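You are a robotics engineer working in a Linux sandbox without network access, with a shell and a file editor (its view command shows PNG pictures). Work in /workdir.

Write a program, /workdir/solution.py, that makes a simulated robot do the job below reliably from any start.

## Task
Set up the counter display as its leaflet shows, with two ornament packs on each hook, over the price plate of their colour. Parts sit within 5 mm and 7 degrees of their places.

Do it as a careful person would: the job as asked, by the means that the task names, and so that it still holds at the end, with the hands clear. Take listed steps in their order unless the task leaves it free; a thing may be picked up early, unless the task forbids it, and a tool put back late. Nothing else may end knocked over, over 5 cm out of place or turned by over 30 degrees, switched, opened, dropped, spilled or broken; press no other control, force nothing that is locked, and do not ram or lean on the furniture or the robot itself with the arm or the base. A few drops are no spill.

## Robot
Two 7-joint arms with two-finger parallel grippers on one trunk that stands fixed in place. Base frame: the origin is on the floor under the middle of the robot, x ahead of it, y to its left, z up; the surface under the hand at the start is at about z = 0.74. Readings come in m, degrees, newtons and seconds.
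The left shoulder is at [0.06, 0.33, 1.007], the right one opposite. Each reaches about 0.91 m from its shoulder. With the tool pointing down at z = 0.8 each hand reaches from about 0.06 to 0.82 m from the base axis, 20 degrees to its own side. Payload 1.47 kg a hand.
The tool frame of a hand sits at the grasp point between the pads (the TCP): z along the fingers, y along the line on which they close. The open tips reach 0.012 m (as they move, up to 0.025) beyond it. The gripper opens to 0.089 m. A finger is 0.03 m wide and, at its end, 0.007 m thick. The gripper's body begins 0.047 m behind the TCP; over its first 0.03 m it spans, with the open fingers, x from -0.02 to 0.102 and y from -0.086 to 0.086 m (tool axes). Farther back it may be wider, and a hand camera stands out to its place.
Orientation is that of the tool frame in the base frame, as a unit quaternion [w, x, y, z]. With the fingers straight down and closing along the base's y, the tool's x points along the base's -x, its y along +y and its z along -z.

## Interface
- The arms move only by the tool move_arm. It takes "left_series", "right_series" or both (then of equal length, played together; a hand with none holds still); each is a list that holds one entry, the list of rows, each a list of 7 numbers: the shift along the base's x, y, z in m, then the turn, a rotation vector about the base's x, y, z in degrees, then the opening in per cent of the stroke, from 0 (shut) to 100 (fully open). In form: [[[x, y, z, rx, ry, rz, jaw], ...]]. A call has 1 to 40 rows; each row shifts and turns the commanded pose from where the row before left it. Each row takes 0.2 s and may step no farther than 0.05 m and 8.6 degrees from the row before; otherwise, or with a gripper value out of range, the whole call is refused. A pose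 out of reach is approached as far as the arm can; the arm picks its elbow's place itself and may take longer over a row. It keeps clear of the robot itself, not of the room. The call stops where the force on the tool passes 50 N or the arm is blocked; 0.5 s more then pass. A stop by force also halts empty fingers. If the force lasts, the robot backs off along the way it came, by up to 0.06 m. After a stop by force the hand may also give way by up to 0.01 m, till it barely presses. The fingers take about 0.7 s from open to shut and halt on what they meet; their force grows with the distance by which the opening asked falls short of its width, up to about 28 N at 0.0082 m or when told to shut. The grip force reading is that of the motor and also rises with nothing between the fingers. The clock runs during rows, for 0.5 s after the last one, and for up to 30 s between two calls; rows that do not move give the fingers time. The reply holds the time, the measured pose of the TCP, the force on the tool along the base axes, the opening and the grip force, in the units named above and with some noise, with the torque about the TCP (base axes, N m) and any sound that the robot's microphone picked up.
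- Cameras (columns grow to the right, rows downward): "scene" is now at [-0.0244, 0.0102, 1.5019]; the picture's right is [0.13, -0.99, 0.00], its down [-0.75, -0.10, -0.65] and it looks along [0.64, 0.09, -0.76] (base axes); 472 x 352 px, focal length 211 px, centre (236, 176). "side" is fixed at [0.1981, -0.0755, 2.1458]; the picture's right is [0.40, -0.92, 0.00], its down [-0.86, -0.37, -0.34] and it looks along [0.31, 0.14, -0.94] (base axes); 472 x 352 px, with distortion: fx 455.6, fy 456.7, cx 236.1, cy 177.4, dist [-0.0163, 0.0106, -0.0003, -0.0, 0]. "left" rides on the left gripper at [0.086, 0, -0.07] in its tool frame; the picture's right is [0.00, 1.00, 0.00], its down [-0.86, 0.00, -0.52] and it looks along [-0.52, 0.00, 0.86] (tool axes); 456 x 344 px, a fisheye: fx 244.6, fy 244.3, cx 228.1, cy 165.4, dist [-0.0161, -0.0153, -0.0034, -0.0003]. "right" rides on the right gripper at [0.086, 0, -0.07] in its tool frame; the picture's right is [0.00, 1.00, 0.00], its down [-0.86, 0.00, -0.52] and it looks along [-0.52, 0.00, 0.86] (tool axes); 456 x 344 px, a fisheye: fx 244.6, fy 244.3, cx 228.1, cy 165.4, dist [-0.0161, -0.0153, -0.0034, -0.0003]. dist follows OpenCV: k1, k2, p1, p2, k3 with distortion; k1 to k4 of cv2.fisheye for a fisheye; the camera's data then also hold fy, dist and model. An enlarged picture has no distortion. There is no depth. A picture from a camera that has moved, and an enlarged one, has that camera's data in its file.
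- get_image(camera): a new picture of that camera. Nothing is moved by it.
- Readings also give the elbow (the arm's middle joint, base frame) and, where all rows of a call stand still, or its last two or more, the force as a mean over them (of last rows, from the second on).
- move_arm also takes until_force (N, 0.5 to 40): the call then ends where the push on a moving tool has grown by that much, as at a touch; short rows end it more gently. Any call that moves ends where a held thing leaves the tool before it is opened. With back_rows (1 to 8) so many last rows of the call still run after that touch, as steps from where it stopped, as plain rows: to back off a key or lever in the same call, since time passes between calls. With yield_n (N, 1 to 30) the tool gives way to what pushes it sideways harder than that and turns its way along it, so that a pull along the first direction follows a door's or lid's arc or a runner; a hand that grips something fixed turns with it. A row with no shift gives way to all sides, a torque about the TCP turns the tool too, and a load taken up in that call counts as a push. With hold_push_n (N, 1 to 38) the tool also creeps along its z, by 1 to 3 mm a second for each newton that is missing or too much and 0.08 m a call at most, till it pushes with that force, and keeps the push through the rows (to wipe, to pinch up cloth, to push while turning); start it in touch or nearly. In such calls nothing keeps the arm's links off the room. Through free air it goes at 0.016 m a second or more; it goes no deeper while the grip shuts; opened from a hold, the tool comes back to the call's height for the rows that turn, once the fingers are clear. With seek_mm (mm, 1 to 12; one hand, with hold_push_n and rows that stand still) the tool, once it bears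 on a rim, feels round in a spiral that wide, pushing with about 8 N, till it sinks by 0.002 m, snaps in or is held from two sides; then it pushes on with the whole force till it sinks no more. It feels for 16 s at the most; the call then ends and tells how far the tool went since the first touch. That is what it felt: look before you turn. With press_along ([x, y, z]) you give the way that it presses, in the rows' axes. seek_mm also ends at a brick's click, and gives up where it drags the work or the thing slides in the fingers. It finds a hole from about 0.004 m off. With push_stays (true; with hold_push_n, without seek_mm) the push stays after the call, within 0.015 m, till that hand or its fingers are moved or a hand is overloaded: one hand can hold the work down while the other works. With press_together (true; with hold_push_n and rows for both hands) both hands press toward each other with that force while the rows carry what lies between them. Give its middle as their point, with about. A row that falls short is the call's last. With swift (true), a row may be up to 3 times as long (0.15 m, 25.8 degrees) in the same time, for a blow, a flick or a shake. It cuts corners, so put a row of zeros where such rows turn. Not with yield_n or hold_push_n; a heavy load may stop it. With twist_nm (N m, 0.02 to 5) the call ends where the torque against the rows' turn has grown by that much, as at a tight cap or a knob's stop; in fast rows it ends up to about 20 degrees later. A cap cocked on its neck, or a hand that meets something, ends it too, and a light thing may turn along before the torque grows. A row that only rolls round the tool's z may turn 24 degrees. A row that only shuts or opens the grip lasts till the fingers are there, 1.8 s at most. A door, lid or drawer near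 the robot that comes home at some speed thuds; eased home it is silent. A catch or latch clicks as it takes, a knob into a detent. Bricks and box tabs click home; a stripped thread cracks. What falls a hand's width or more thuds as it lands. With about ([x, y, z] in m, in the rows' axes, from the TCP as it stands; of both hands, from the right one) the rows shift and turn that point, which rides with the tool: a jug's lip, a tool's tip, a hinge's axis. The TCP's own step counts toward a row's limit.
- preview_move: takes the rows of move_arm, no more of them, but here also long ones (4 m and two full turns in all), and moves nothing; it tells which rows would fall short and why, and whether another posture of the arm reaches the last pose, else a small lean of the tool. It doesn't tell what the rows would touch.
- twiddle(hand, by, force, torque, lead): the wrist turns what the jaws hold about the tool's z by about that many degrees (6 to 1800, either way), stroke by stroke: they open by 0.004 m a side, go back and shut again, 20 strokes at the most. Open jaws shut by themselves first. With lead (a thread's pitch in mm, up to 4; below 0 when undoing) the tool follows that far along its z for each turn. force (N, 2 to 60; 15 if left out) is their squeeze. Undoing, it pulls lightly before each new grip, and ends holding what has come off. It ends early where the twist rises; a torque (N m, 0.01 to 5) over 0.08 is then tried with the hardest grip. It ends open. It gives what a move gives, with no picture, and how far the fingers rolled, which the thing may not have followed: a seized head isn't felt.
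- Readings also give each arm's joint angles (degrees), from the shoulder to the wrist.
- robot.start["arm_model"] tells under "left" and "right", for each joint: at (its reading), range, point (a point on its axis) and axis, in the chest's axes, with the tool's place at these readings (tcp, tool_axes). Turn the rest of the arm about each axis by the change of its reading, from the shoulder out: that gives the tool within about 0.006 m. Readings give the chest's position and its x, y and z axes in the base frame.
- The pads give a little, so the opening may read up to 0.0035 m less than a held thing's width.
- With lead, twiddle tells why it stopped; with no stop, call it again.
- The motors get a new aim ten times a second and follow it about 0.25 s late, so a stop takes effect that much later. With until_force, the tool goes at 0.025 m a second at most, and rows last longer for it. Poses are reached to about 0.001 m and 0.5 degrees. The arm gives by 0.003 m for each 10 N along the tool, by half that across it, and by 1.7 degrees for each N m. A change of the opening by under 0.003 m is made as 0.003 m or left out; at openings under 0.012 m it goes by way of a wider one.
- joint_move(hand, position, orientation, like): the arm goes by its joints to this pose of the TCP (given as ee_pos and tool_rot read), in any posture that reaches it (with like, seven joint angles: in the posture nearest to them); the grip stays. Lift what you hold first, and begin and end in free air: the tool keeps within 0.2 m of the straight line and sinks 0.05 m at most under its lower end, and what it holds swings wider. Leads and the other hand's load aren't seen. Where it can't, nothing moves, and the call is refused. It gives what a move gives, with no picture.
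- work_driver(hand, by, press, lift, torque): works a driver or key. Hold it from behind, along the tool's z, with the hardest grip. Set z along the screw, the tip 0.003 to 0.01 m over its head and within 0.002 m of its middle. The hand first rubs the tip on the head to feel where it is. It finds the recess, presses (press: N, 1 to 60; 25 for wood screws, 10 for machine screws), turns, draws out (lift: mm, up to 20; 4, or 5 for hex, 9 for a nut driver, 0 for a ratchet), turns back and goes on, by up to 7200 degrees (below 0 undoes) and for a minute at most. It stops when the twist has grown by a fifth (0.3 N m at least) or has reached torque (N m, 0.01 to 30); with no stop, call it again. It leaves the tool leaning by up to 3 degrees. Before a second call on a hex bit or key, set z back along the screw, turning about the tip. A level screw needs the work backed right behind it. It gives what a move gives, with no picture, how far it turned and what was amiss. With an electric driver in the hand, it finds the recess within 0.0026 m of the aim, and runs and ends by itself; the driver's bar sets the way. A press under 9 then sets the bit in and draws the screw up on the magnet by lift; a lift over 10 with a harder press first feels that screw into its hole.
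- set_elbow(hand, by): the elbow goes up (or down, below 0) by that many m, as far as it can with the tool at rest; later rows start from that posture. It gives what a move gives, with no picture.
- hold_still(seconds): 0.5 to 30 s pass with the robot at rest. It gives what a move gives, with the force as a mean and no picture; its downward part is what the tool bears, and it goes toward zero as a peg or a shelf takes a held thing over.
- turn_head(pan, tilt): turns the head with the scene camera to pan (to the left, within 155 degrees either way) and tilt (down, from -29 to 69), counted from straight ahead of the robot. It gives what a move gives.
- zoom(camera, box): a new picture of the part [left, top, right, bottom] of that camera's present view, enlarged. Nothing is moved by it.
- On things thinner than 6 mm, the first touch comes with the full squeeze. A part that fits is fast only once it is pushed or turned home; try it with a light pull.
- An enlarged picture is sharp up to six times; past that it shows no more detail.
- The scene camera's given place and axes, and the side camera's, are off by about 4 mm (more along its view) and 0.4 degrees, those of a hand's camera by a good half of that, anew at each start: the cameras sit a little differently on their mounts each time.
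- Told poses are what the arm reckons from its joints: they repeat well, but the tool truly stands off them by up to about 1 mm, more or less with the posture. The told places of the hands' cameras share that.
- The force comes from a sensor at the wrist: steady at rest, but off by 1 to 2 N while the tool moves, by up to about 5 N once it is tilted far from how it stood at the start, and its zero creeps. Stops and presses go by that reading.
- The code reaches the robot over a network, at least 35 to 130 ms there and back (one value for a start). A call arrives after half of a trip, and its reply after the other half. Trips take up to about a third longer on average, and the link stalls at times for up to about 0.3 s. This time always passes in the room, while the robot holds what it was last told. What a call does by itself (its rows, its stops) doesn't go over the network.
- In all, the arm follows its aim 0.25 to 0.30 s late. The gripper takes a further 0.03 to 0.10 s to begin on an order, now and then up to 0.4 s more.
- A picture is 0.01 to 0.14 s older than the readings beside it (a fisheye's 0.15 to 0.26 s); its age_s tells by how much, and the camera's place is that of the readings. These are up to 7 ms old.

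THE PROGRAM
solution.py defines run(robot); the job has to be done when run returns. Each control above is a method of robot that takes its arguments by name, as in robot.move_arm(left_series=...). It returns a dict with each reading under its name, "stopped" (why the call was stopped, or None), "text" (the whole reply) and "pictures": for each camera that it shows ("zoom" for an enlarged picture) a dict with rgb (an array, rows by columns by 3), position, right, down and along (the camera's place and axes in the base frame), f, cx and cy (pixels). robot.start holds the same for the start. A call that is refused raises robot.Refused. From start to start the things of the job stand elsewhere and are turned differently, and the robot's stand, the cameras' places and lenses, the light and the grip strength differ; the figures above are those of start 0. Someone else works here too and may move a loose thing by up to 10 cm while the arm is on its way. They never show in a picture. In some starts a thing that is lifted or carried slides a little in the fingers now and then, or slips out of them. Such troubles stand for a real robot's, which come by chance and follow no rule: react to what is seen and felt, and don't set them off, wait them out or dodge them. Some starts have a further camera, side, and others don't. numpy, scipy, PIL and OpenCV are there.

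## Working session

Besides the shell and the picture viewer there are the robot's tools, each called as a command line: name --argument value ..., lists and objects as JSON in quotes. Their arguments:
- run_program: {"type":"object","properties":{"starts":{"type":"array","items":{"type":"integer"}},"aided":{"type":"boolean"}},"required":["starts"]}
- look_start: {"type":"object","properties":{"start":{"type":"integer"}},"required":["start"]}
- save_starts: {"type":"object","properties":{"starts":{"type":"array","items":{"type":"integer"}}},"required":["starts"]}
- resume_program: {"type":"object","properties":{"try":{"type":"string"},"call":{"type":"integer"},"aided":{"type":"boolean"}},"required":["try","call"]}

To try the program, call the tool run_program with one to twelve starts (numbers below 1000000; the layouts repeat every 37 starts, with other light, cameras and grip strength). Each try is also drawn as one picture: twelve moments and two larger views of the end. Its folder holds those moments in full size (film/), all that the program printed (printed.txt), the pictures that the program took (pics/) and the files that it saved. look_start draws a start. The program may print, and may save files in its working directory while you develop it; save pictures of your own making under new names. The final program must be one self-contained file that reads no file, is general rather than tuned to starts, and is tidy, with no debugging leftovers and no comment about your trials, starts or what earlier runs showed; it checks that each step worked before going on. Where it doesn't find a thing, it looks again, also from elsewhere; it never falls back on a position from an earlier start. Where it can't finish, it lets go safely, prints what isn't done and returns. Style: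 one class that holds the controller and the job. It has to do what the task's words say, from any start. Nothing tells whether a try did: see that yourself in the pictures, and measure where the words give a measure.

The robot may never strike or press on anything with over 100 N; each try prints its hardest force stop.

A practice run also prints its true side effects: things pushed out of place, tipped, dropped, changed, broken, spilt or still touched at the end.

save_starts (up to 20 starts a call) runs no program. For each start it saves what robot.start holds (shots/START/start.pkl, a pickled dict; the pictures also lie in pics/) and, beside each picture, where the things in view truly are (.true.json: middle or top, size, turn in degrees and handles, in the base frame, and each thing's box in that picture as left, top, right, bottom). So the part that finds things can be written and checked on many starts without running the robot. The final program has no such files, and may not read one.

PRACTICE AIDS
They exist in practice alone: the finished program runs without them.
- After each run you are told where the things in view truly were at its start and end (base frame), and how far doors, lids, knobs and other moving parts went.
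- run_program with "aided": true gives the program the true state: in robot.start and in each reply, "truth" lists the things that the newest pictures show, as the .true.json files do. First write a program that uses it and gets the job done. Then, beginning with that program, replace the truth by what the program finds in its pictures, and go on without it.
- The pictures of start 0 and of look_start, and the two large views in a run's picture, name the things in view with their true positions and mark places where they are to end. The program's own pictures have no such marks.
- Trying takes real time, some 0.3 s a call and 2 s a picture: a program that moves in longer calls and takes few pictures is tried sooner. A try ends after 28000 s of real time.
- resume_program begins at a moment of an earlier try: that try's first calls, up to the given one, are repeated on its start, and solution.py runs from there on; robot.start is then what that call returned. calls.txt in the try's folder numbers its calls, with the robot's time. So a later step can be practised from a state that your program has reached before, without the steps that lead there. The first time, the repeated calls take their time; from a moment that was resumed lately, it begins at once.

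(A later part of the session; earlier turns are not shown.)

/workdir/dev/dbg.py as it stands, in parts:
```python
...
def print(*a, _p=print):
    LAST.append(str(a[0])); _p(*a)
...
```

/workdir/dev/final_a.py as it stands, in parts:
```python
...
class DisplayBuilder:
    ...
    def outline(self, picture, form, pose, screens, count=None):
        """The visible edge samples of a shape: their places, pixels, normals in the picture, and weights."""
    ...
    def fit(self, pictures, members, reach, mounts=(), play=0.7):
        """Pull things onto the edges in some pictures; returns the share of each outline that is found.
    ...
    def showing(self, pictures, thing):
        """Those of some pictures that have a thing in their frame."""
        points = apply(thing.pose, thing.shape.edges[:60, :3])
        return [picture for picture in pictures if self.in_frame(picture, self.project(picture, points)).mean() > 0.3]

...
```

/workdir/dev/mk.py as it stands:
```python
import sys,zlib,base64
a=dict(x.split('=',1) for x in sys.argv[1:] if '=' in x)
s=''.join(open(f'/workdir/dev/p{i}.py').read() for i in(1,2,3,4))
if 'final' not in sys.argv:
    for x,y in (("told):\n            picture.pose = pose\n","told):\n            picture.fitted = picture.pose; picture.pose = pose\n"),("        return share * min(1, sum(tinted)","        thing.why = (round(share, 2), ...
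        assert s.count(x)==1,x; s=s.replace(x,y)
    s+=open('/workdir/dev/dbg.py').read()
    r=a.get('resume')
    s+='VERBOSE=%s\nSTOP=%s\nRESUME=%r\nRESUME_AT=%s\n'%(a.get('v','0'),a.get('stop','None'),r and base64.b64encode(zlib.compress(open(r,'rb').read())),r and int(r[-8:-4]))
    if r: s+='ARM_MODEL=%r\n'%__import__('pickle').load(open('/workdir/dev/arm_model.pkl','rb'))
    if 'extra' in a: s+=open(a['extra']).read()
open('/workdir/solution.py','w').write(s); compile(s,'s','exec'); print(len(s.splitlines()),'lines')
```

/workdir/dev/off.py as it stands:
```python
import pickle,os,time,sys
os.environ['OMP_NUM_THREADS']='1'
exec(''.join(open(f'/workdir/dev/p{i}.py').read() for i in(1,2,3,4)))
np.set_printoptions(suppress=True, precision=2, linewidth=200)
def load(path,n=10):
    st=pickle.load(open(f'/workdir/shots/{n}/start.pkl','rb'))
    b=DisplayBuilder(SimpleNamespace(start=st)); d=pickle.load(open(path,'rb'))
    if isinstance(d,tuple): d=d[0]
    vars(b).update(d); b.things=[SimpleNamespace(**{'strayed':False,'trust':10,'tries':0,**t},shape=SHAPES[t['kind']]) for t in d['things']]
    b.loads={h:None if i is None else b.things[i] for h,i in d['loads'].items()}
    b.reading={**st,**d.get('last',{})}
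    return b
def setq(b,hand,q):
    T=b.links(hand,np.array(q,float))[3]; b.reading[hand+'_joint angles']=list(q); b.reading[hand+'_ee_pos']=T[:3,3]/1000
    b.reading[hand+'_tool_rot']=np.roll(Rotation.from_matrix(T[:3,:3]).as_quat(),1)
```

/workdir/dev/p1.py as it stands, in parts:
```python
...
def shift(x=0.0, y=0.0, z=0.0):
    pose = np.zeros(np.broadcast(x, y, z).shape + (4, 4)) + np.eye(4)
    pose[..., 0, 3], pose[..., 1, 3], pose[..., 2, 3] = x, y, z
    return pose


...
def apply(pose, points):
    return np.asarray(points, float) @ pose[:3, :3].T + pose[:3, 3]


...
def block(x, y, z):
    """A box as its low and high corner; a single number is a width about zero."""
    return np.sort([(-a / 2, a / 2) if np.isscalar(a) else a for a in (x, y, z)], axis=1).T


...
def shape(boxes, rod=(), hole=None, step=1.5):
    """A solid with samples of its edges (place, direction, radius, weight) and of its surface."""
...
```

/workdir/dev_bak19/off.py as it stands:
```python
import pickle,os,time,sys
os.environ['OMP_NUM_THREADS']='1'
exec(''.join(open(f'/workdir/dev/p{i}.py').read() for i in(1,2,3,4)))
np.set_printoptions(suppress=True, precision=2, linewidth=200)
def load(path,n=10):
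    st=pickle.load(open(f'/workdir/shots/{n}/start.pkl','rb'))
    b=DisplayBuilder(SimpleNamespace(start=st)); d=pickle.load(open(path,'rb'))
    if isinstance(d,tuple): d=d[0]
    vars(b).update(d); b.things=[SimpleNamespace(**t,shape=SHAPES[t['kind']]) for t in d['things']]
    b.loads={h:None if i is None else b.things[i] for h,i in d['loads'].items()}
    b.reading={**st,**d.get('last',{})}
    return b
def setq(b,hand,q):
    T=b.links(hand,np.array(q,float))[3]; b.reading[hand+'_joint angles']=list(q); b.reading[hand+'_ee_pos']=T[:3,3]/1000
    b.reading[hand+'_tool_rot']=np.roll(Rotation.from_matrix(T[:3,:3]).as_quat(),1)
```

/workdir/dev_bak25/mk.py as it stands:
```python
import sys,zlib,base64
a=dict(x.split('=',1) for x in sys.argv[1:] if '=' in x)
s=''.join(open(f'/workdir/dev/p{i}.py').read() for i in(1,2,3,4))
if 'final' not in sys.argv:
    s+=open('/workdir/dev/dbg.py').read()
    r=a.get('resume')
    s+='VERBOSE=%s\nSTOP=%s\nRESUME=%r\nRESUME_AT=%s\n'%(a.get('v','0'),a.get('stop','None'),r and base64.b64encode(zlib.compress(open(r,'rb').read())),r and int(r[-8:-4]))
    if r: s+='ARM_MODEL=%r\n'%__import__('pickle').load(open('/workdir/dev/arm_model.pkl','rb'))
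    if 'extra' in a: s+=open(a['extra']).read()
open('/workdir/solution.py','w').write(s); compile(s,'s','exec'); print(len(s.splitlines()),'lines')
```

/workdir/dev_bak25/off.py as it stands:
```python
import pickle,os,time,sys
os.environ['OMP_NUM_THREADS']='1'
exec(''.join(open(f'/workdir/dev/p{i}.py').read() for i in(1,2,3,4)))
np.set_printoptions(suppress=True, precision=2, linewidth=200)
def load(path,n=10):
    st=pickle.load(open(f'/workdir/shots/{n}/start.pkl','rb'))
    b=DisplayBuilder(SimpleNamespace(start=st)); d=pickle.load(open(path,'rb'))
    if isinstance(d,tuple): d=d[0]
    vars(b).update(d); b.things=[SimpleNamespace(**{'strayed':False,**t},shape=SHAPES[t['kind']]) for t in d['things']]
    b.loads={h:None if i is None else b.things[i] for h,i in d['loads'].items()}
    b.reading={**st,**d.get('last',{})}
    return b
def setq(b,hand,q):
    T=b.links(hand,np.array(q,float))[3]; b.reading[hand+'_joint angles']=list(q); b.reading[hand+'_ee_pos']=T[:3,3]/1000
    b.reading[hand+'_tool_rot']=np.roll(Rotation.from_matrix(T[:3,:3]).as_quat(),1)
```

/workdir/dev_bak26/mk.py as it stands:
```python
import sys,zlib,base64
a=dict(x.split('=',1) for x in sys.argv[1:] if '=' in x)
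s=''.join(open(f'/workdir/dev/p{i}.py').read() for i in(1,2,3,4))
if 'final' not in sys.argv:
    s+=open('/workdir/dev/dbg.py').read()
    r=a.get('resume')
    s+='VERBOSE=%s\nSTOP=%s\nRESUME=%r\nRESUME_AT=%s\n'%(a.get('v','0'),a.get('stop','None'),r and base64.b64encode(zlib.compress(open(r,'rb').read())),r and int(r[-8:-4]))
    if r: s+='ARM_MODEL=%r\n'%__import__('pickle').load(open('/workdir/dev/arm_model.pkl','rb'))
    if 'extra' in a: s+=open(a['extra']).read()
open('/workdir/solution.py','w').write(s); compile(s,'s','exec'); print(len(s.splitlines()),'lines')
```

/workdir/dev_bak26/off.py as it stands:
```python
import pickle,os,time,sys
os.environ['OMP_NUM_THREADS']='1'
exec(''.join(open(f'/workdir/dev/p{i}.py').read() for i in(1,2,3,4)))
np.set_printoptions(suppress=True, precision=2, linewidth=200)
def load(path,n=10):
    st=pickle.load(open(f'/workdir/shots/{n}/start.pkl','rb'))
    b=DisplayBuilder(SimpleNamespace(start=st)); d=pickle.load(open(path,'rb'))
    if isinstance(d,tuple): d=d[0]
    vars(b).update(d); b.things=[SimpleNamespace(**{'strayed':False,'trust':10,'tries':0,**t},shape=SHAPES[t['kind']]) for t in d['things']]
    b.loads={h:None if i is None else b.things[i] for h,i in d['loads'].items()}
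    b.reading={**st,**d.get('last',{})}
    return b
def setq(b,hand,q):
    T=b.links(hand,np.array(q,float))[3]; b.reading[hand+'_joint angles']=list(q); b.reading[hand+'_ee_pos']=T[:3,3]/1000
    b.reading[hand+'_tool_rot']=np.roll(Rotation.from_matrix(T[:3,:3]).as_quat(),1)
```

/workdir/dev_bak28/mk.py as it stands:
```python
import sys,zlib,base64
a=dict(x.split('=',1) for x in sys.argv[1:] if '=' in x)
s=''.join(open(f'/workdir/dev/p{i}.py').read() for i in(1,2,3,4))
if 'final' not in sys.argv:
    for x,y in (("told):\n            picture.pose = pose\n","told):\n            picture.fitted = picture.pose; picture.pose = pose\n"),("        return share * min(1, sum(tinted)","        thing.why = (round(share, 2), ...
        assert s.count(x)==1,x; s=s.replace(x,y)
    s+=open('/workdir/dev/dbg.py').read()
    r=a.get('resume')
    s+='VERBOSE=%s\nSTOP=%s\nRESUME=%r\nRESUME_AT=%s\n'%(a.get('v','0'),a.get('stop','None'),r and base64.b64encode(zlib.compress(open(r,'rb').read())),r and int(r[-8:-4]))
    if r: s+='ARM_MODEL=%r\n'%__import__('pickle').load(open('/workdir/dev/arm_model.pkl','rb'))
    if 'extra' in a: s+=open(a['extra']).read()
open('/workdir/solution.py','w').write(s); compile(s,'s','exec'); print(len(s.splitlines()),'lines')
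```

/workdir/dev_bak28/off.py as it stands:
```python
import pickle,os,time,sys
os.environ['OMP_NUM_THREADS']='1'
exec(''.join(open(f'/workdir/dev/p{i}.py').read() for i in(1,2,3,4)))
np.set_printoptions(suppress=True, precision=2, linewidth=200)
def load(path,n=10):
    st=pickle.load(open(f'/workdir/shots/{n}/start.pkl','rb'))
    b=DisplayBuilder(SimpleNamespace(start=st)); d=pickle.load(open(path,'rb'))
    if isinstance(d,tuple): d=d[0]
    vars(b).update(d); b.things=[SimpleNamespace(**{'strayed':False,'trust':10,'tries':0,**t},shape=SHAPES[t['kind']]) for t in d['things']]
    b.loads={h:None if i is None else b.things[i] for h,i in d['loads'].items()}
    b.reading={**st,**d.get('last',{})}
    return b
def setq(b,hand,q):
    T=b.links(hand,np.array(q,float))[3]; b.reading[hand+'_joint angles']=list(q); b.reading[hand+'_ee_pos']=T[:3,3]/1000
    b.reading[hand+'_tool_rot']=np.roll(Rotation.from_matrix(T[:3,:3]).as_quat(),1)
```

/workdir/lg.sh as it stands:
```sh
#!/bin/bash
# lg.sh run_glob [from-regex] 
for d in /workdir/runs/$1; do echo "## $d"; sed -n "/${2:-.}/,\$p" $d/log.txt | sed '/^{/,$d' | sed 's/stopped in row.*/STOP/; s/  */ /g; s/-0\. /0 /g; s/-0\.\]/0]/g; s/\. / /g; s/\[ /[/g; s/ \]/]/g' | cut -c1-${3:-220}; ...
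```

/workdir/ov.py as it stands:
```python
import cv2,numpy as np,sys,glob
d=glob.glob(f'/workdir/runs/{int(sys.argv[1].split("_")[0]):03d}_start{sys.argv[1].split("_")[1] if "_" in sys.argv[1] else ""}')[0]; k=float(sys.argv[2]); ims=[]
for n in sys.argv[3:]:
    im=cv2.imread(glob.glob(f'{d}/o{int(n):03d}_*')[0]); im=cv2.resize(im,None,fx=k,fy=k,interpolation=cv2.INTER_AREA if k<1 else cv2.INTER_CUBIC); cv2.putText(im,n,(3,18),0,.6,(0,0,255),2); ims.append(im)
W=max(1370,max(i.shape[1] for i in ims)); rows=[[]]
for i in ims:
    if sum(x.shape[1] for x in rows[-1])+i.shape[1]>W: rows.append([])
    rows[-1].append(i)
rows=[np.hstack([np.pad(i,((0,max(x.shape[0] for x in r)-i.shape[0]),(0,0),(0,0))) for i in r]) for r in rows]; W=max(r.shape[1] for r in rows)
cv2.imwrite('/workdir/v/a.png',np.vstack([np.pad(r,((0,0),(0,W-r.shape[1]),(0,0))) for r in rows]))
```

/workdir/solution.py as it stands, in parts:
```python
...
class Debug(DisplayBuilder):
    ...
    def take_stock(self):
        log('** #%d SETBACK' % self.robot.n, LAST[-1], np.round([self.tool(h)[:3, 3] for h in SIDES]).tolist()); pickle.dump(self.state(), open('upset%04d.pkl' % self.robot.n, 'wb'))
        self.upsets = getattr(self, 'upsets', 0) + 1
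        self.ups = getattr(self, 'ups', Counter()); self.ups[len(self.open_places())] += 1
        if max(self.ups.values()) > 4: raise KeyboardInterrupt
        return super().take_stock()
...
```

run_program --starts '[187,189,2,7]'

```text
start 187: the program ran to its end; ended at 535 s after 312 calls; force stops 0; side effects: none; picture: runs/031_start187/film.png
truly, at the start (base frame, m): display base middle [0.51, -0.063, 0.763], turned -92.0 degrees; slotted upright middle [0.648, 0.198, 0.82], turned -93.0 degrees; slotted upright middle [0.645, 0.128, 0.82], turned 87.0 degrees; notched crossbar middle [0.389, -0.146, 0.755], turned -92.0 degrees; bar hook middle [0.636, -0.04, 0.755], turned -160.0 degrees; snowflake ornament pack middle [0.488, -0.314, 0.778], turned 155.0 degrees; snowflake ornament pack middle [0.644, -0.299, 0.778], turned -152.0 degrees; price plate middle [0.562, 0.168, 0.76], turned -93.0 degrees; bar hook middle [0.399, 0.077, 0.755], turned -6.0 degrees; penguin ornament pack middle [0.363, -0.369, 0.778], turned -141.0 degrees; penguin ornament pack middle [0.476, -0.417, 0.778], turned -25.0 degrees; price plate middle [0.602, 0.166, 0.76], turned -93.0 degrees; bar hook middle [0.466, 0.298, 0.755], turned -130.0 degrees; star ornament pack middle [0.569, -0.294, 0.778], turned -105.0 degrees; star ornament pack middle [0.338, -0.29, 0.778], turned 61.0 degrees; price plate middle [0.522, 0.17, 0.76], turned -93.0 degrees
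truly, at the end (base frame, m): display base middle [0.51, -0.063, 0.763], turned -92.0 degrees; slotted upright middle [0.545, -0.192, 0.827], turned 88.0 degrees; slotted upright middle [0.555, 0.064, 0.827], turned -92.0 degrees; notched crossbar middle [0.55, -0.065, 0.893], turned -92.0 degrees; bar hook middle [0.519, 0.012, 0.897], turned -92.0 degrees; snowflake ornament pack middle [0.488, -0.314, 0.778], turned 155.0 degrees; snowflake ornament pack middle [0.644, -0.299, 0.778], turned -152.0 degrees; price plate middle [0.562, 0.168, 0.76], turned -93.0 degrees; bar hook middle [0.515, -0.064, 0.897], turned -92.0 degrees; penguin ornament pack middle [0.363, -0.369, 0.778], turned -141.0 degrees; penguin ornament pack middle [0.476, -0.417, 0.778], turned -25.0 degrees; price plate middle [0.602, 0.166, 0.76], turned -93.0 degrees; bar hook middle [0.512, -0.138, 0.897], turned -92.0 degrees; star ornament pack middle [0.569, -0.294, 0.778], turned -105.0 degrees; star ornament pack middle [0.338, -0.29, 0.778], turned 61.0 degrees; price plate middle [0.522, 0.17, 0.76], turned -93.0 degrees
END #312 pics 107 t534 cpu157 real830

start 189: the program ran to its end; ended at 679 s after 371 calls; force stops 0; side effects: none; picture: runs/031_start189/film.png
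truly, at the start (base frame, m): display base middle [0.59, -0.073, 0.763], turned -90.0 degrees; slotted upright middle [0.689, 0.195, 0.82], turned -89.0 degrees; slotted upright middle [0.691, 0.125, 0.82], turned 91.0 degrees; notched crossbar middle [0.414, -0.042, 0.755], turned -84.0 degrees; bar hook middle [0.69, 0.026, 0.755], turned 172.0 degrees; snowflake ornament pack middle [0.567, -0.289, 0.778], turned 158.0 degrees; snowflake ornament pack middle [0.528, -0.461, 0.778], turned -103.0 degrees; price plate middle [0.605, 0.158, 0.76], turned -89.0 degrees; bar hook middle [0.425, 0.202, 0.755], turned 151.0 degrees; penguin ornament pack middle [0.67, -0.451, 0.778], turned -72.0 degrees; penguin ornament pack middle [0.513, -0.397, 0.778], turned 106.0 degrees; price plate middle [0.645, 0.159, 0.76], turned -89.0 degrees; bar hook middle [0.527, 0.262, 0.755], turned 88.0 degrees; star ornament pack middle [0.725, -0.361, 0.778], turned 153.0 degrees; star ornament pack middle [0.476, -0.242, 0.778], turned -22.0 degrees; price plate middle [0.565, 0.158, 0.76], turned -89.0 degrees
truly, at the end (base frame, m): display base middle [0.59, -0.073, 0.763], turned -90.0 degrees; slotted upright middle [0.629, 0.055, 0.827], turned -90.0 degrees; slotted upright middle [0.631, -0.201, 0.827], turned 90.0 degrees; notched crossbar middle [0.63, -0.073, 0.893], turned -90.0 degrees; bar hook middle [0.595, 0.002, 0.897], turned -90.0 degrees; snowflake ornament pack middle [0.567, -0.289, 0.778], turned 158.0 degrees; snowflake ornament pack middle [0.528, -0.461, 0.778], turned -103.0 degrees; price plate middle [0.605, 0.158, 0.76], turned -89.0 degrees; bar hook middle [0.596, -0.073, 0.897], turned -90.0 degrees; penguin ornament pack middle [0.67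, -0.451, 0.778], turned -72.0 degrees; penguin ornament pack middle [0.513, -0.397, 0.778], turned 106.0 degrees; price plate middle [0.645, 0.159, 0.76], turned -89.0 degrees; bar hook middle [0.596, -0.147, 0.897], turned -90.0 degrees; star ornament pack middle [0.725, -0.361, 0.778], turned 153.0 degrees; star ornament pack middle [0.476, -0.242, 0.778], turned -22.0 degrees; price plate middle [0.565, 0.158, 0.76], turned -89.0 degrees
Setback: the bar slipped out of the right hand.
END #371 pics 129 t679 cpu222 real1024

start 2: the program ran to its end; ended at 672 s after 399 calls; force stops 0; side effects: none; picture: runs/031_start2/film.png
truly, at the start (base frame, m): display base middle [0.51, -0.063, 0.763], turned -92.0 degrees; slotted upright middle [0.648, 0.198, 0.82], turned -93.0 degrees; slotted upright middle [0.645, 0.128, 0.82], turned 87.0 degrees; notched crossbar middle [0.389, -0.146, 0.755], turned -92.0 degrees; bar hook middle [0.636, -0.04, 0.755], turned -160.0 degrees; snowflake ornament pack middle [0.488, -0.314, 0.778], turned 155.0 degrees; snowflake ornament pack middle [0.644, -0.299, 0.778], turned -152.0 degrees; price plate middle [0.562, 0.168, 0.76], turned -93.0 degrees; bar hook middle [0.399, 0.077, 0.755], turned -6.0 degrees; penguin ornament pack middle [0.363, -0.369, 0.778], turned -141.0 degrees; penguin ornament pack middle [0.476, -0.417, 0.778], turned -25.0 degrees; price plate middle [0.602, 0.166, 0.76], turned -93.0 degrees; bar hook middle [0.466, 0.298, 0.755], turned -130.0 degrees; star ornament pack middle [0.569, -0.294, 0.778], turned -105.0 degrees; star ornament pack middle [0.338, -0.29, 0.778], turned 61.0 degrees; price plate middle [0.522, 0.17, 0.76], turned -93.0 degrees
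truly, at the end (base frame, m): display base middle [0.51, -0.063, 0.763], turned -92.0 degrees; slotted upright middle [0.555, 0.063, 0.827], turned -92.0 degrees; slotted upright middle [0.545, -0.192, 0.827], turned 88.0 degrees; notched crossbar middle [0.55, -0.064, 0.893], turned 88.0 degrees; bar hook middle [0.519, 0.013, 0.897], turned -92.0 degrees; snowflake ornament pack middle [0.488, -0.314, 0.778], turned 155.0 degrees; snowflake ornament pack middle [0.644, -0.299, 0.778], turned -152.0 degrees; price plate middle [0.562, 0.168, 0.76], turned -93.0 degrees; bar hook middle [0.516, -0.062, 0.897], turned -92.0 degrees; penguin ornament pack middle [0.363, -0.369, 0.778], turned -141.0 degrees; penguin ornament pack middle [0.476, -0.417, 0.778], turned -25.0 degrees; price plate middle [0.602, 0.166, 0.76], turned -93.0 degrees; bar hook middle [0.512, -0.138, 0.897], turned -92.0 degrees; star ornament pack middle [0.569, -0.294, 0.778], turned -105.0 degrees; star ornament pack middle [0.338, -0.29, 0.778], turned 61.0 degrees; price plate middle [0.522, 0.17, 0.76], turned -93.0 degrees
Setback: the bar slipped out of the left hand.
END #399 pics 134 t671 cpu224 real1037

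start 7: the program ran to its end; ended at 704 s after 373 calls; force stops 0; side effects: none; picture: runs/031_start7/film.png
truly, at the start (base frame, m): display base middle [0.511, -0.086, 0.763], turned -89.0 degrees; slotted upright middle [0.589, 0.216, 0.82], turned -84.0 degrees; slotted upright middle [0.596, 0.147, 0.82], turned 96.0 degrees; notched crossbar middle [0.383, -0.094, 0.755], turned -85.0 degrees; bar hook middle [0.409, 0.183, 0.755], turned 161.0 degrees; snowflake ornament pack middle [0.448, -0.365, 0.778], turned -41.0 degrees; snowflake ornament pack middle [0.655, -0.155, 0.778], turned -114.0 degrees; price plate middle [0.508, 0.173, 0.76], turned -84.0 degrees; bar hook middle [0.37, 0.276, 0.755], turned 104.0 degrees; penguin ornament pack middle [0.357, -0.278, 0.778], turned 152.0 degrees; penguin ornament pack middle [0.517, -0.329, 0.778], turned -93.0 degrees; price plate middle [0.547, 0.177, 0.76], turned -84.0 degrees; bar hook middle [0.686, 0.235, 0.755], turned 13.0 degrees; star ornament pack middle [0.606, -0.267, 0.778], turned -3.0 degrees; star ornament pack middle [0.369, -0.367, 0.778], turned 51.0 degrees; price plate middle [0.468, 0.169, 0.76], turned -84.0 degrees
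truly, at the end (base frame, m): display base middle [0.511, -0.086, 0.763], turned -89.0 degrees; slotted upright middle [0.553, -0.213, 0.827], turned 91.0 degrees; slotted upright middle [0.55, 0.043, 0.827], turned -89.0 degrees; notched crossbar middle [0.677, 0.023, 0.743], turned 90.0 degrees; bar hook middle [0.409, 0.183, 0.755], turned 161.0 degrees; snowflake ornament pack middle [0.448, -0.365, 0.778], turned -41.0 degrees; snowflake ornament pack middle [0.655, -0.155, 0.778], turned -114.0 degrees; price plate middle [0.508, 0.173, 0.76], turned -84.0 degrees; bar hook middle [0.37, 0.276, 0.755], turned 104.0 degrees; penguin ornament pack middle [0.357, -0.278, 0.778], turned 152.0 degrees; penguin ornament pack middle [0.517, -0.329, 0.778], turned -93.0 degrees; price plate middle [0.547, 0.177, 0.76], turned -84.0 degrees; bar hook middle [0.686, 0.235, 0.755], turned 13.0 degrees; star ornament pack middle [0.606, -0.267, 0.778], turned -3.0 degrees; star ornament pack middle [0.369, -0.367, 0.778], turned 51.0 degrees; price plate middle [0.468, 0.169, 0.76], turned -84.0 degrees
Setback: the bar slipped out of the left hand.
Setback: the left hand missed the bar.
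Setback: the left hand missed the bar.
Setback: the left hand missed the bar.
Setback: the left hand missed the bar.
END #373 pics 137 t704 cpu318 real1059
```

```bash
cd /workdir; cat sm.sh; for s in 2 7 189; do echo "=== $s"; awk '/DROP|SETBACK/{p=1} p' runs/031_start$s/log.txt | awk '/== .*hook|^END/{exit} {print}' | cut -c1-210 | head -60; done
```

```text
#!/bin/bash
/workdir/lg.sh "$1" "${2:-.}" 300 | grep -v "fit o\|mounts\| grip " | sed 's/array(//g; s/np.float64//g; s/ cpu[0-9]* real[0-9]*//; s/ tcp.*//; s/ misfit \[(.[a-z]*., / mis/; s/))\]$//' | cut -c1-200 | awk '/^(==|##|\*\*|END|EXC)/{printf "\n%s", $0; next} {printf " |%s", $0}'; echo
=== 2
  DROP [499. -51. 825.]
   #166 grip l 0.0 0.0 17.2
** #166 SETBACK Setback: the bar slipped out of the left hand. [[500.0, -50.0, 825.0], [299.0, -619.0, 1082.0]]
  fit o16 base 0.82/0.69 [-0.2  0.3  0.  -0.   0.  -0. ] ; upright 0.86/0.60 [-0.4  0.1  0.  -0.  -0.   0. ] ; upright 0.89/0.60 [-0.4  0.1  0.  -0.1 -0.1 -0.4] wob [1.6]
  misfit [] True
search o17 missing [('bar', 'steel')] weak []
  fit o18 bar 0.49/0.63 [-0.7  2.8  0.  -1.8 -0.  -0.2] wob [0.9]
  PIN o19 bar [502. -52. 763.] -> [500. -50. 763.] up [0.   0.01 1.  ] merit 0.80 cpu 25
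  trust 0>4
== #206 t353 cpu162 real586 bar 0
 pick left bar [500. -50. 752.] w 6 tilt 0 cost 2.2 tcp [-0.  0. 33.]
  fit o20 bar 0.85/0.45 [-1.   0.6 -0.  -0.  -0.  -0. ] wob [0.1]
   #218 grip l 0 5.8999999999999995 20.6
  carry 2 top 950 
  fit o21 bar 0.86/0.89 [-0.4 -0.1 -0.7  0.1  0.  -0.2] wob [0.2 0.5]
  fit o22 bar 0.90/1.46 [ 2.6 -0.2 -0.9  0.2 -0.  -0.4] ; upright 0.69/1.55 [ 3.6  1.2  0.2  1.3 -1.3  0.6] ; upright 0.94/0.88 [ 0.8  0.6 -0.  -0.7  0.1 -0.3] wob [2.5 2.  2.5 1.8 2.  2.2]
   #238 stop1.5 20.7 
   #241 stop1.5 20.1 
   #244 stop1.5 20.0 
   #247 stop1.5 20.1 
   #250 stop1.5 19.8 
   #253 stop1.5 19.2 
   #256 stop1.5 19.9 
   #259 stop1.5 19.9 
   #262 stop1.5 21.4 
   #265 stop1.5 20.1 
== #266 t451 cpu173 real718 bar 0
  carry 2 top 951 
  fit o23 bar 0.81/0.87 [-2.8  0.   0.6 -0.1  0.   0.1] wob [0.7 1.2]
  fit o24 bar 0.81/1.43 [-5.2  0.6  0.8 -0.1  0.1  0.2] ; upright 0.84/0.99 [-0.3  0.1  0.1  0.1 -0.1 -0.3] ; upright 0.86/1.06 [-0.8  0.8 -0.2  0.2 -0.3 -0. ] wob [0.8 1.  1.5 1.  1.5 1. ]
   #287 stop1.5 0.9 
  fit o25 bar 0.86/0.99 [-0.3 -1.4 -0.8  0.3 -0.1  0.2] ; upright 0.64/1.03 [ 0.1  0.8  0.9 -0.6  1.1  0.2] ; upright 0.87/0.72 [ 0.   0.8 -0.1 -0.1  0.  -0.1] wob [1.5 1.1]
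  misfit [('ba', 3.1, 1.0)] True
=== 7
  DROP [520. -36. 865.]
   #175 grip l 0.0 0.0 22.6
** #175 SETBACK Setback: the bar slipped out of the left hand. [[520.0, -36.0, 866.0], [299.0, -619.0, 1082.0]]
  fit o16 base 0.88/0.70 [-0.  0. -0. -0.  0.  0.] ; upright 0.94/0.62 [-0.1 -0.   0.  -0.1 -0.1  0.7] ; upright 0.88/0.60 [-0.2 -0.   0.  -0.1 -0.  -0.5] wob [0.8]
  misfit [] True
search o17 missing [('bar', 'steel')] weak []
  fit o18 bar 0.47/0.63 [-0.2 -1.9 -0.  -0.9  0.  -0.3] wob [0.5]
  PIN o19 bar [543. -49. 755.] -> [534. -50. 757.] up [-0.06  1.   -0.03] merit 0.85 cpu 21
== #203 t326 cpu151 real571 bar 0
 aside bar [666.  25.] up [0. 1. 0.]
 pick left bar [528. -40. 757.] w 22 tilt 4 cost 14.7 tcp [-10.  25.  11.]
  fit o20 bar 0.86/0.45 [ 0.8  0.  -0.7  0.  -0.   0. ] wob [0.5]
   #216 grip l 0 22.1 27.6
  carry 3 top 836 
  fit o21 bar 0.83/0.80 [-0.   0.4  0.  -0.6 -0.3  0.1] wob [0.6 1. ]
   #230 stop2.5 13.8 
  fit o22 bar 0.82/0.44 [ 0.8 -0.   0.4 -0.  -0.3 -0. ] wob [0.7]
== #235 t410 cpu177 real680 bar 0
 pick left bar [666.  24. 743.] w 22 tilt 15 cost 9.9 tcp [12. 27. 11.]
  fit o23 bar 0.83/0.44 [ 0.2 -0.  -0.8 -0.  -0.1  0. ] wob [1.2]
   #246 stop1.5 15.8 
   #248 grip l 0 0.0 21.3
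** #250 SETBACK Setback: the left hand missed the bar. [[677.0, 55.0, 837.0], [300.0, -619.0, 1082.0]]
  fit o24 base 0.93/0.70 [-0.   0.1  0.  -0.   0.  -0. ] ; upright 0.94/0.62 [-0.2 -0.1  0.  -0.1 -0.1  0.5] ; upright 0.88/0.60 [-0.2 -0.1  0.  -0.1 -0.  -0.5] wob [0.9]
  misfit [] True
search o25 missing [('bar', 'steel')] weak []
  fit o26 bar 0.58/0.63 [-0.3 -2.9 -0.  -2.7  0.  -0.7] wob [0.8]
  PIN o27 bar [680.  23. 743.] -> [678.  24. 743.] up [-0.    1.    0.05] merit 0.85 cpu 15
== #280 t490 cpu222 real790 bar 0
 pick left bar [667.  24. 743.] w 22 tilt 15 cost 10.1 tcp [12. 27. 11.]
  fit o28 bar 0.87/0.44 [-2.  -0.   0.7  0.   0.1 -0. ] wob [0.8]
   #287 stop1.5 15.9 
   #289 grip l 0 0.0 22.6
** #291 SETBACK Setback: the left hand missed the bar. [[678.0, 55.0, 837.0], [300.0, -619.0, 1082.0]]
  fit o29 base 0.93/0.70 [-0.1 -0.2 -0.  -0.  -0.   0. ] ; upright 0.94/0.62 [-0.2  0.1  0.   0.1 -0.1  0.5] ; upright 0.87/0.60 [-0.3 -0.   0.  -0.2  0.  -0.5] wob [0.9]
  misfit [] True
search o30 missing [('bar', 'steel')] weak []
  fit o31 bar 0.56/0.63 [-0.3 -3.1 -0.  -2.1 -0.  -0.3] wob [0.7]
  PIN o32 bar [679.  24. 743.] -> [678.  24. 742.] up [0.   1.   0.04] merit 0.80 cpu 15
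== #320 t573 cpu266 real905 bar 0
 pick left bar [667.  24. 743.] w 22 tilt 15 cost 10.9 tcp [12. 27. 11.]
  fit o33 bar 0.85/0.44 [ 0.2  0.  -0.6 -0.   0.   0. ] wob [0.3]
   #329 stop1.5 12.5 
   #331 grip l 0 0.0 22.7
** #333 SETBACK Setback: the left hand missed the bar. [[678.0, 54.0, 838.0], [300.0, -619.0, 1082.0]]
  fit o34 base 0.92/0.70 [ 0.  -0.2 -0.  -0.   0.   0. ] ; upright 0.93/0.62 [-0.4  0.2  0.   0.1 -0.  -0.6] ; upright 0.87/0.60 [-0.4 -0.   0.  -0.2  0.  -0.5] wob [0.9]
  misfit [] True
search o35 missing [('bar', 'steel')] weak []
  fit o36 bar 0.52/0.63 [-0.3 -2.4 -0.  -2.5  0.  -0.3] wob [0.7]
  PIN o37 bar [679.  24. 743.] -> [677.  23. 743.] up [-0.    1.    0.01] merit 0.75 cpu 13
== #362 t661 cpu309 real1019 bar 0
 pick left bar [666.  23. 743.] w 22 tilt 15 cost 11.6 tcp [12. 27. 11.]
  fit o38 bar 0.87/0.44 [-0.9 -0.   1.   0.   0.1 -0. ] wob [0.3]
   #369 stop1.5 11.3 
   #371 grip l 0 0.0 22.7
** #373 SETBACK Setback: the left hand missed the bar. [[678.0, 54.0, 838.0], [300.0, -619.0, 1082.0]]
=== 189
** #199 SETBACK Setback: the bar slipped out of the right hand. [[301.0, 619.0, 1083.0], [649.0, -96.0, 892.0]]
  fit o19 base 0.90/0.70 [ 0.  0.  0. -0.  0. -0.] ; upright 0.91/0.61 [-0.5  0.   0.   0.1 -0.  -1. ] ; upright 0.89/0.60 [-0.5  0.   0.   0.1 -0.1  0.4] wob [1.1]
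  misfit [] True
search o20 missing [('bar', 'steel')] weak []
  fit o21 bar 0.42/0.63 [-0.3 -0.9 -0.   1.5 -0.   0.3] wob [0.4]
  PIN o22 bar [613. -92. 763.] -> [602. -90. 766.] up [-0.07 -0.    1.  ] merit 0.83 cpu 23
== #228 t397 cpu173 real647 bar 0
 pick right bar [601. -90. 755.] w 6 tilt 4 cost 2.2 tcp [-0.  0. 33.]
  fit o23 bar 0.90/0.45 [-0.6  0.3 -0.  -0.  -0.   0. ] wob [0.1]
   #235 grip r 0 6.0 27.3
  carry 2 top 950 
  fit o24 bar 0.84/0.75 [ 0.1 -0.2  0.3 -0.   0.   0. ] wob [1.2 1.9]
  fit o25 bar 0.88/1.20 [ 1.1 -0.4  1.3 -0.1 -0.   0.1] ; upright 0.85/1.19 [-0.7 -0.1 -0.1  0.2  0.1  0.3] ; upright 0.88/1.02 [-0.5  0.6 -0.1 -0.3  0.2  0.6] wob [1.6 1.5 3.5 0.7 1.  0.7]
   #258 stop1.5 20.5 
  fit o26 bar 0.84/1.24 [ 0.4 -0.7 -0.  -1.3  0.  -0.2] ; upright 0.83/0.69 [-0.5 -0.8  0.1 -0.4 -0.   0.1] ; upright 0.90/0.86 [-0.7 -0.2 -0.2  0.4 -0.3  0. ] wob [1.6 1.3]
  misfit [('ba', 0.7, 1.4)] True
```

```bash
cd /workdir; python3 ov.py 31_7 1 22 23 27; cd dev; python3 mk.py v=1 resume=/workdir/runs/031_start7/state0235.pkl "stop=('hook','blue')"; sed -i 's/if max(self.ups.values()) > 4/if max(self.ups.values()) > 1/' ../solution.py; sed -n 230,252p ../runs/031_start7/calls.txt | tr '\n' ';'
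```

```text
2224 lines
230 404.8 s move_arm;231 405.6 s move_arm;232 406.8 s move_arm;233 410.1 s move_arm;234 410.1 s zoom;235 410.2 s zoom;236 430.0 s joint_move;237 432.4 s joint_move;238 434.2 s joint_move;239 435.4 s move_arm;240 438.1 s joint_move;241 441.1 s joint_move;242 442.0 s move_arm;243 442.0 s zoom;244 442.1 s zoom;245 445.4 s move_arm;246 446.5 s move_arm;247 447.3 s move_arm;248 448.7 s move_arm;249 450.1 s move_arm;250 452.1 s move_arm;251 452.9 s move_arm;252 455.0 s joint_move;
```

View /workdir/v/a.png

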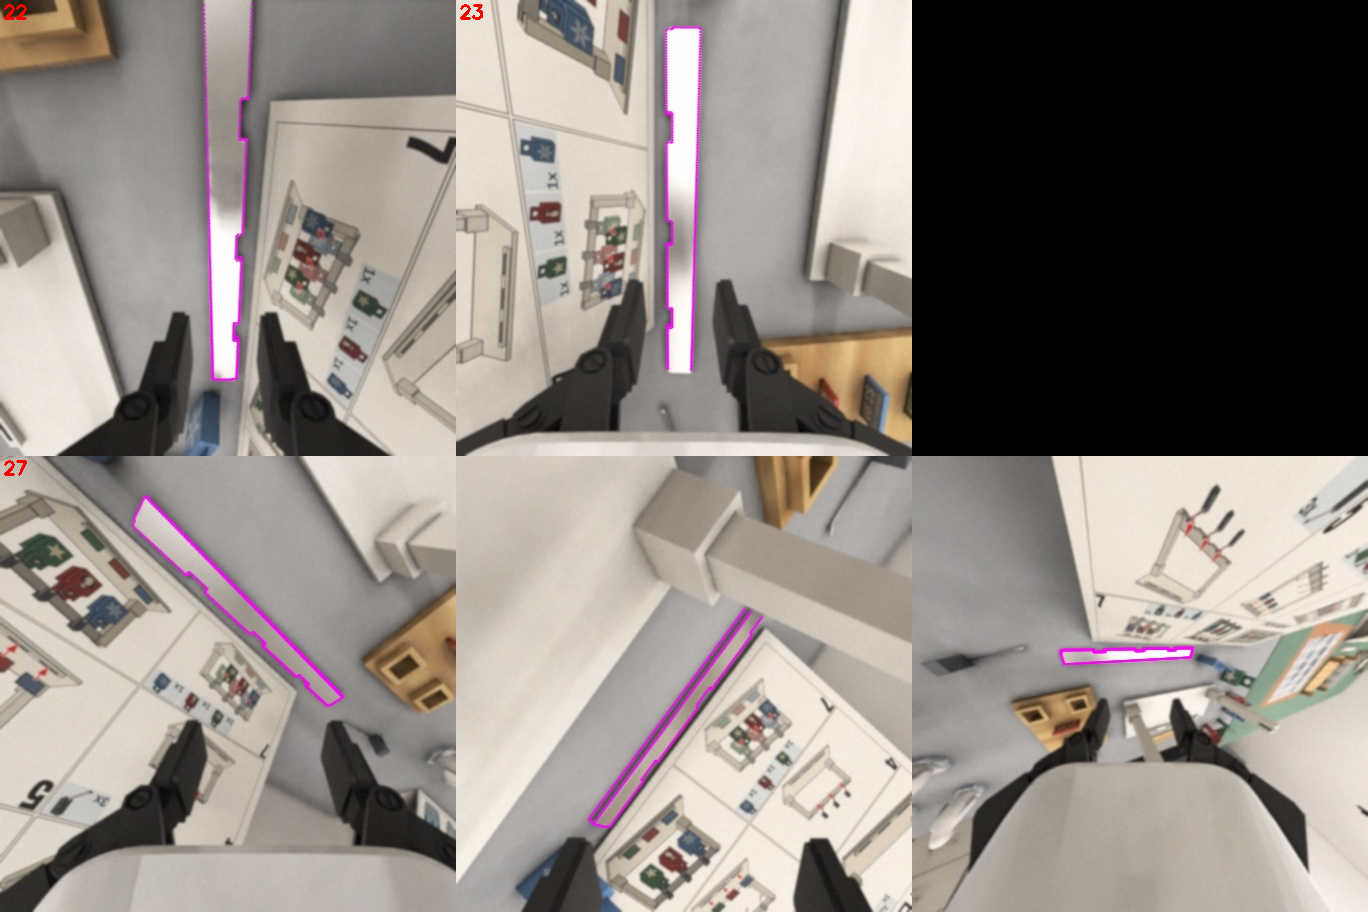

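resume_program --try "031_start7" --call 235

```text
start 7: the program ran to its end; ended at 508 s after 41 calls; force stops 0; side effects: none; picture: runs/032_start7/film.png
truly, at the start (base frame, m): display base middle [0.511, -0.086, 0.763], turned -89.0 degrees; slotted upright middle [0.589, 0.216, 0.82], turned -84.0 degrees; slotted upright middle [0.596, 0.147, 0.82], turned 96.0 degrees; notched crossbar middle [0.383, -0.094, 0.755], turned -85.0 degrees; bar hook middle [0.409, 0.183, 0.755], turned 161.0 degrees; snowflake ornament pack middle [0.448, -0.365, 0.778], turned -41.0 degrees; snowflake ornament pack middle [0.655, -0.155, 0.778], turned -114.0 degrees; price plate middle [0.508, 0.173, 0.76], turned -84.0 degrees; bar hook middle [0.37, 0.276, 0.755], turned 104.0 degrees; penguin ornament pack middle [0.357, -0.278, 0.778], turned 152.0 degrees; penguin ornament pack middle [0.517, -0.329, 0.778], turned -93.0 degrees; price plate middle [0.547, 0.177, 0.76], turned -84.0 degrees; bar hook middle [0.686, 0.235, 0.755], turned 13.0 degrees; star ornament pack middle [0.606, -0.267, 0.778], turned -3.0 degrees; star ornament pack middle [0.369, -0.367, 0.778], turned 51.0 degrees; price plate middle [0.468, 0.169, 0.76], turned -84.0 degrees
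truly, at the end (base frame, m): display base middle [0.511, -0.086, 0.763], turned -89.0 degrees; slotted upright middle [0.553, -0.213, 0.827], turned 91.0 degrees; slotted upright middle [0.55, 0.043, 0.827], turned -89.0 degrees; notched crossbar middle [0.677, 0.023, 0.743], turned 90.0 degrees; bar hook middle [0.409, 0.183, 0.755], turned 161.0 degrees; snowflake ornament pack middle [0.448, -0.365, 0.778], turned -41.0 degrees; snowflake ornament pack middle [0.655, -0.155, 0.778], turned -114.0 degrees; price plate middle [0.508, 0.173, 0.76], turned -84.0 degrees; bar hook middle [0.37, 0.276, 0.755], turned 104.0 degrees; penguin ornament pack middle [0.357, -0.278, 0.778], turned 152.0 degrees; penguin ornament pack middle [0.517, -0.329, 0.778], turned -93.0 degrees; price plate middle [0.547, 0.177, 0.76], turned -84.0 degrees; bar hook middle [0.686, 0.235, 0.755], turned 13.0 degrees; star ornament pack middle [0.606, -0.267, 0.778], turned -3.0 degrees; star ornament pack middle [0.369, -0.367, 0.778], turned 51.0 degrees; price plate middle [0.468, 0.169, 0.76], turned -84.0 degrees
Setback: the left arm stopped: stopped in row 11 (left hand): the force on the tool changed by as much as was asked; the commanded pose now lies on the row's line, as far along as the tool got.
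Setback: the left hand missed the bar.
END #276 pics 15 t508 cpu55 real124
```

```bash
cd /workdir; grep -v "fit o\|^   [a-z]" runs/032_start7/log.txt | cut -c1-170 | head -24; cat > dev/t_lf.py <<'E'
exec(open('/workdir/dev/off.py').read())
import glob
p=sorted(glob.glob('/workdir/runs/031_start7/pin*.pkl'))[1:]
ims=[]
for f in p:
    b=load(f); d=pickle.load(open(f,'rb')); L=b.things[0]
    S=[SimpleNamespace(**{**x,'image':x['image'].astype(np.float32),'maps':{}}) for x in d[1]]
    for s in S:
        im=s.image[...,::-1].astype('u1').copy()
        for u in b.outline(s,L.shape,L.pose,[])[1]: cv2.circle(im,tuple(u.astype(int)),1,(255,0,255),-1)
        ims.append(cv2.resize(im,(400,400)))
print(np.round(apply(L.pose,[(-214,0,0),(214,0,0)]),1))
cv2.imwrite('/workdir/v/a.png',np.vstack([np.hstack(ims[i:i+3]) for i in (0,3,6)]))
E
python3 dev/t_lf.py
```

```text
== #238 t410 cpu18 real18 bar 0
 pick left bar [666.  24. 743.] w 22 tilt 15 cost 9.9 tcp [12. 27. 11.]
   #242 grip l 36.0 36.4 0.0
   #245 glide l err [-0.04 -0.01 -0.29 -0.11  0.14  0.08] F [0.7, -0.6, 0.1] 
   #248 glide l err [ 0.3   0.47  2.22 -0.11  0.14  0.1 ] F [0.7, -0.6, 0.0] stopped in row 11 (left hand): the force on the tool changed
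** #248 SETBACK Setback: the left arm stopped: stopped in row 11 (left hand): the force on the tool changed by as much as was asked; the commanded pose now lies on the ro
   #249 glide l err [-0.2   0.78  0.56  0.41 -0.29 -0.37] F [0.7, -0.5, 0.2] 
  misfit [] True
search o25 missing [] weak []
== #263 t463 cpu43 real81 bar 0
 pick left bar [668.  24. 743.] w 22 tilt 15 cost 10.0 tcp [12. 27. 11.]
   #264 grip l 36.0 36.4 0.1
   #268 glide l err [-0.48 -0.38 -0.09 -0.28 -0.36  0.04] F [0.3, -0.5, 0.2] 
   #271 glide l err [ 0.24 -0.24  0.62 -0.28 -0.52  0.03] F [0.5, -0.5, 0.3] 
   #272 glide l err [ 0.14 -0.74 14.92 -0.28 -0.36  0.01] F [-0.2, -0.2, 0.3] stopped in row 2 (left hand): the force on the tool changed 
   #273 glide l err [ 0.1   0.   -0.01  0.    0.    0.  ] F [0.5, -0.4, 0.0] 
   #274 grip l 0 0.0 21.0
   #275 grip l 36.0 35.9 0.0
   #276 glide l err [-0.15  0.34  0.31  0.05 -0.02  0.12] F [0.6, -0.4, 0.1] 
** #276 SETBACK Setback: the left hand missed the bar. [[678.0, 54.0, 838.0], [300.0, -619.0, 1082.0]]
END #276 pics 15 t508 cpu55 real124
{'joint_move': (10, 34), 'move_arm': (12, 28), 'zoom': (14, 5), 'turn_head': (1, 1), 'get_image': (1, 0)}
[[ 712.8  106.5  740.5]
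 [ 706.6 -321.5  740.5]]
```

View /workdir/v/a.png

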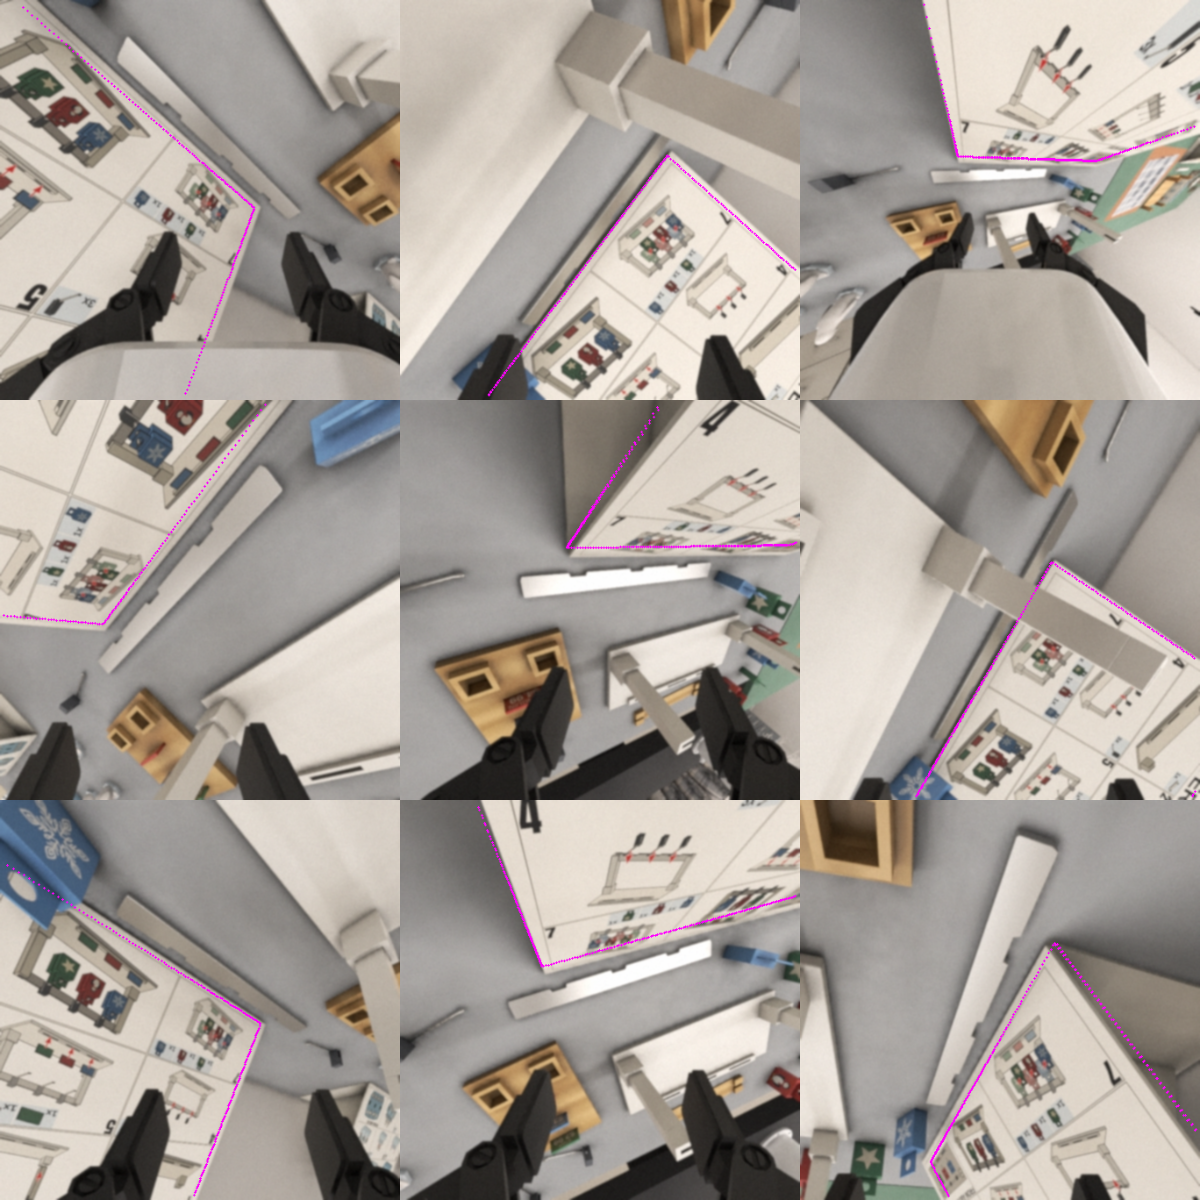

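```bash
cd /workdir; cat > dev/t_lf2.py <<'E'
exec(open('/workdir/dev/off.py').read())
import glob
S=[]
for f in sorted(glob.glob('/workdir/runs/031_start7/pin*.pkl'))[1:]+sorted(glob.glob('/workdir/runs/031_start7/search*.pkl'))[1:2]:
    d=pickle.load(open(f,'rb')); S+=[SimpleNamespace(**{**x,'image':x['image'].astype(np.float32),'maps':{}}) for x in d[1]]
b=load(sorted(glob.glob('/workdir/runs/031_start7/pin*.pkl'))[1]); L=b.things[0]; P0=L.pose
print(len(S))
for w,h,t in eval(sys.argv[1]):
    L.shape=shape([block(w,(0,t),(0,h))],step=3); L.pose=P0@shift(0,-7,-4)
    sh=b.fit(b.showing(S,L),[(L,L.pose,(8,8,8,1.5,.1,2))],8)[0]
    print(w,h,t,'share %.2f'%sh,np.round(apply(L.pose,[(0,0,0),(0,t,0),(0,0,h)]),1).tolist(),'lean %.1f'%np.degrees(np.arccos(L.pose[2,2])),flush=True)
E
(python3 dev/t_lf2.py "[(428,297,1),(428,305,1),(428,305,4),(428,305,6),(428,305,8)]" > /tmp/a.txt 2>&1 & python3 dev/t_lf2.py "[(420,297,4),(424,301,4),(430,307,5),(426,303,6),(432,309,6)]" > /tmp/b.txt 2>&1; wait); cat /tmp/a.txt /tmp/b.txt
```

```text
14
428 297 1 share 0.81 [[699.9, -106.8, 740.6], [700.8, -106.8, 740.1], [849.4, -111.2, 997.2]] lean 30.2
428 305 1 share 0.80 [[699.4, -106.7, 740.9], [700.3, -106.7, 740.4], [850.9, -111.3, 1005.6]] lean 29.8
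428 305 4 share 0.75 [[698.0, -106.5, 743.1], [701.5, -106.6, 741.1], [850.2, -110.4, 1007.4]] lean 29.9
428 305 6 share 0.75 [[698.1, -106.4, 743.1], [703.3, -106.5, 740.1], [849.9, -110.5, 1007.5]] lean 29.9
428 305 8 share 0.74 [[699.4, -106.1, 741.0], [706.3, -106.2, 737.1], [851.2, -110.6, 1005.5]] lean 29.9
14
420 297 4 share 0.77 [[698.9, -102.9, 743.2], [702.4, -102.9, 741.2], [846.7, -107.1, 1000.8]] lean 29.9
424 301 4 share 0.76 [[698.7, -104.8, 742.5], [702.2, -104.9, 740.5], [849.1, -109.2, 1003.2]] lean 30.0
430 307 5 share 0.75 [[698.3, -107.5, 742.4], [702.6, -107.6, 739.9], [851.0, -111.7, 1008.7]] lean 29.8
426 303 6 share 0.78 [[699.1, -105.3, 741.7], [704.3, -105.4, 738.7], [851.0, -109.8, 1003.8]] lean 30.1
432 309 6 share 0.74 [[697.5, -108.9, 742.2], [702.7, -109.0, 739.2], [851.3, -113.4, 1010.2]] lean 29.9
```

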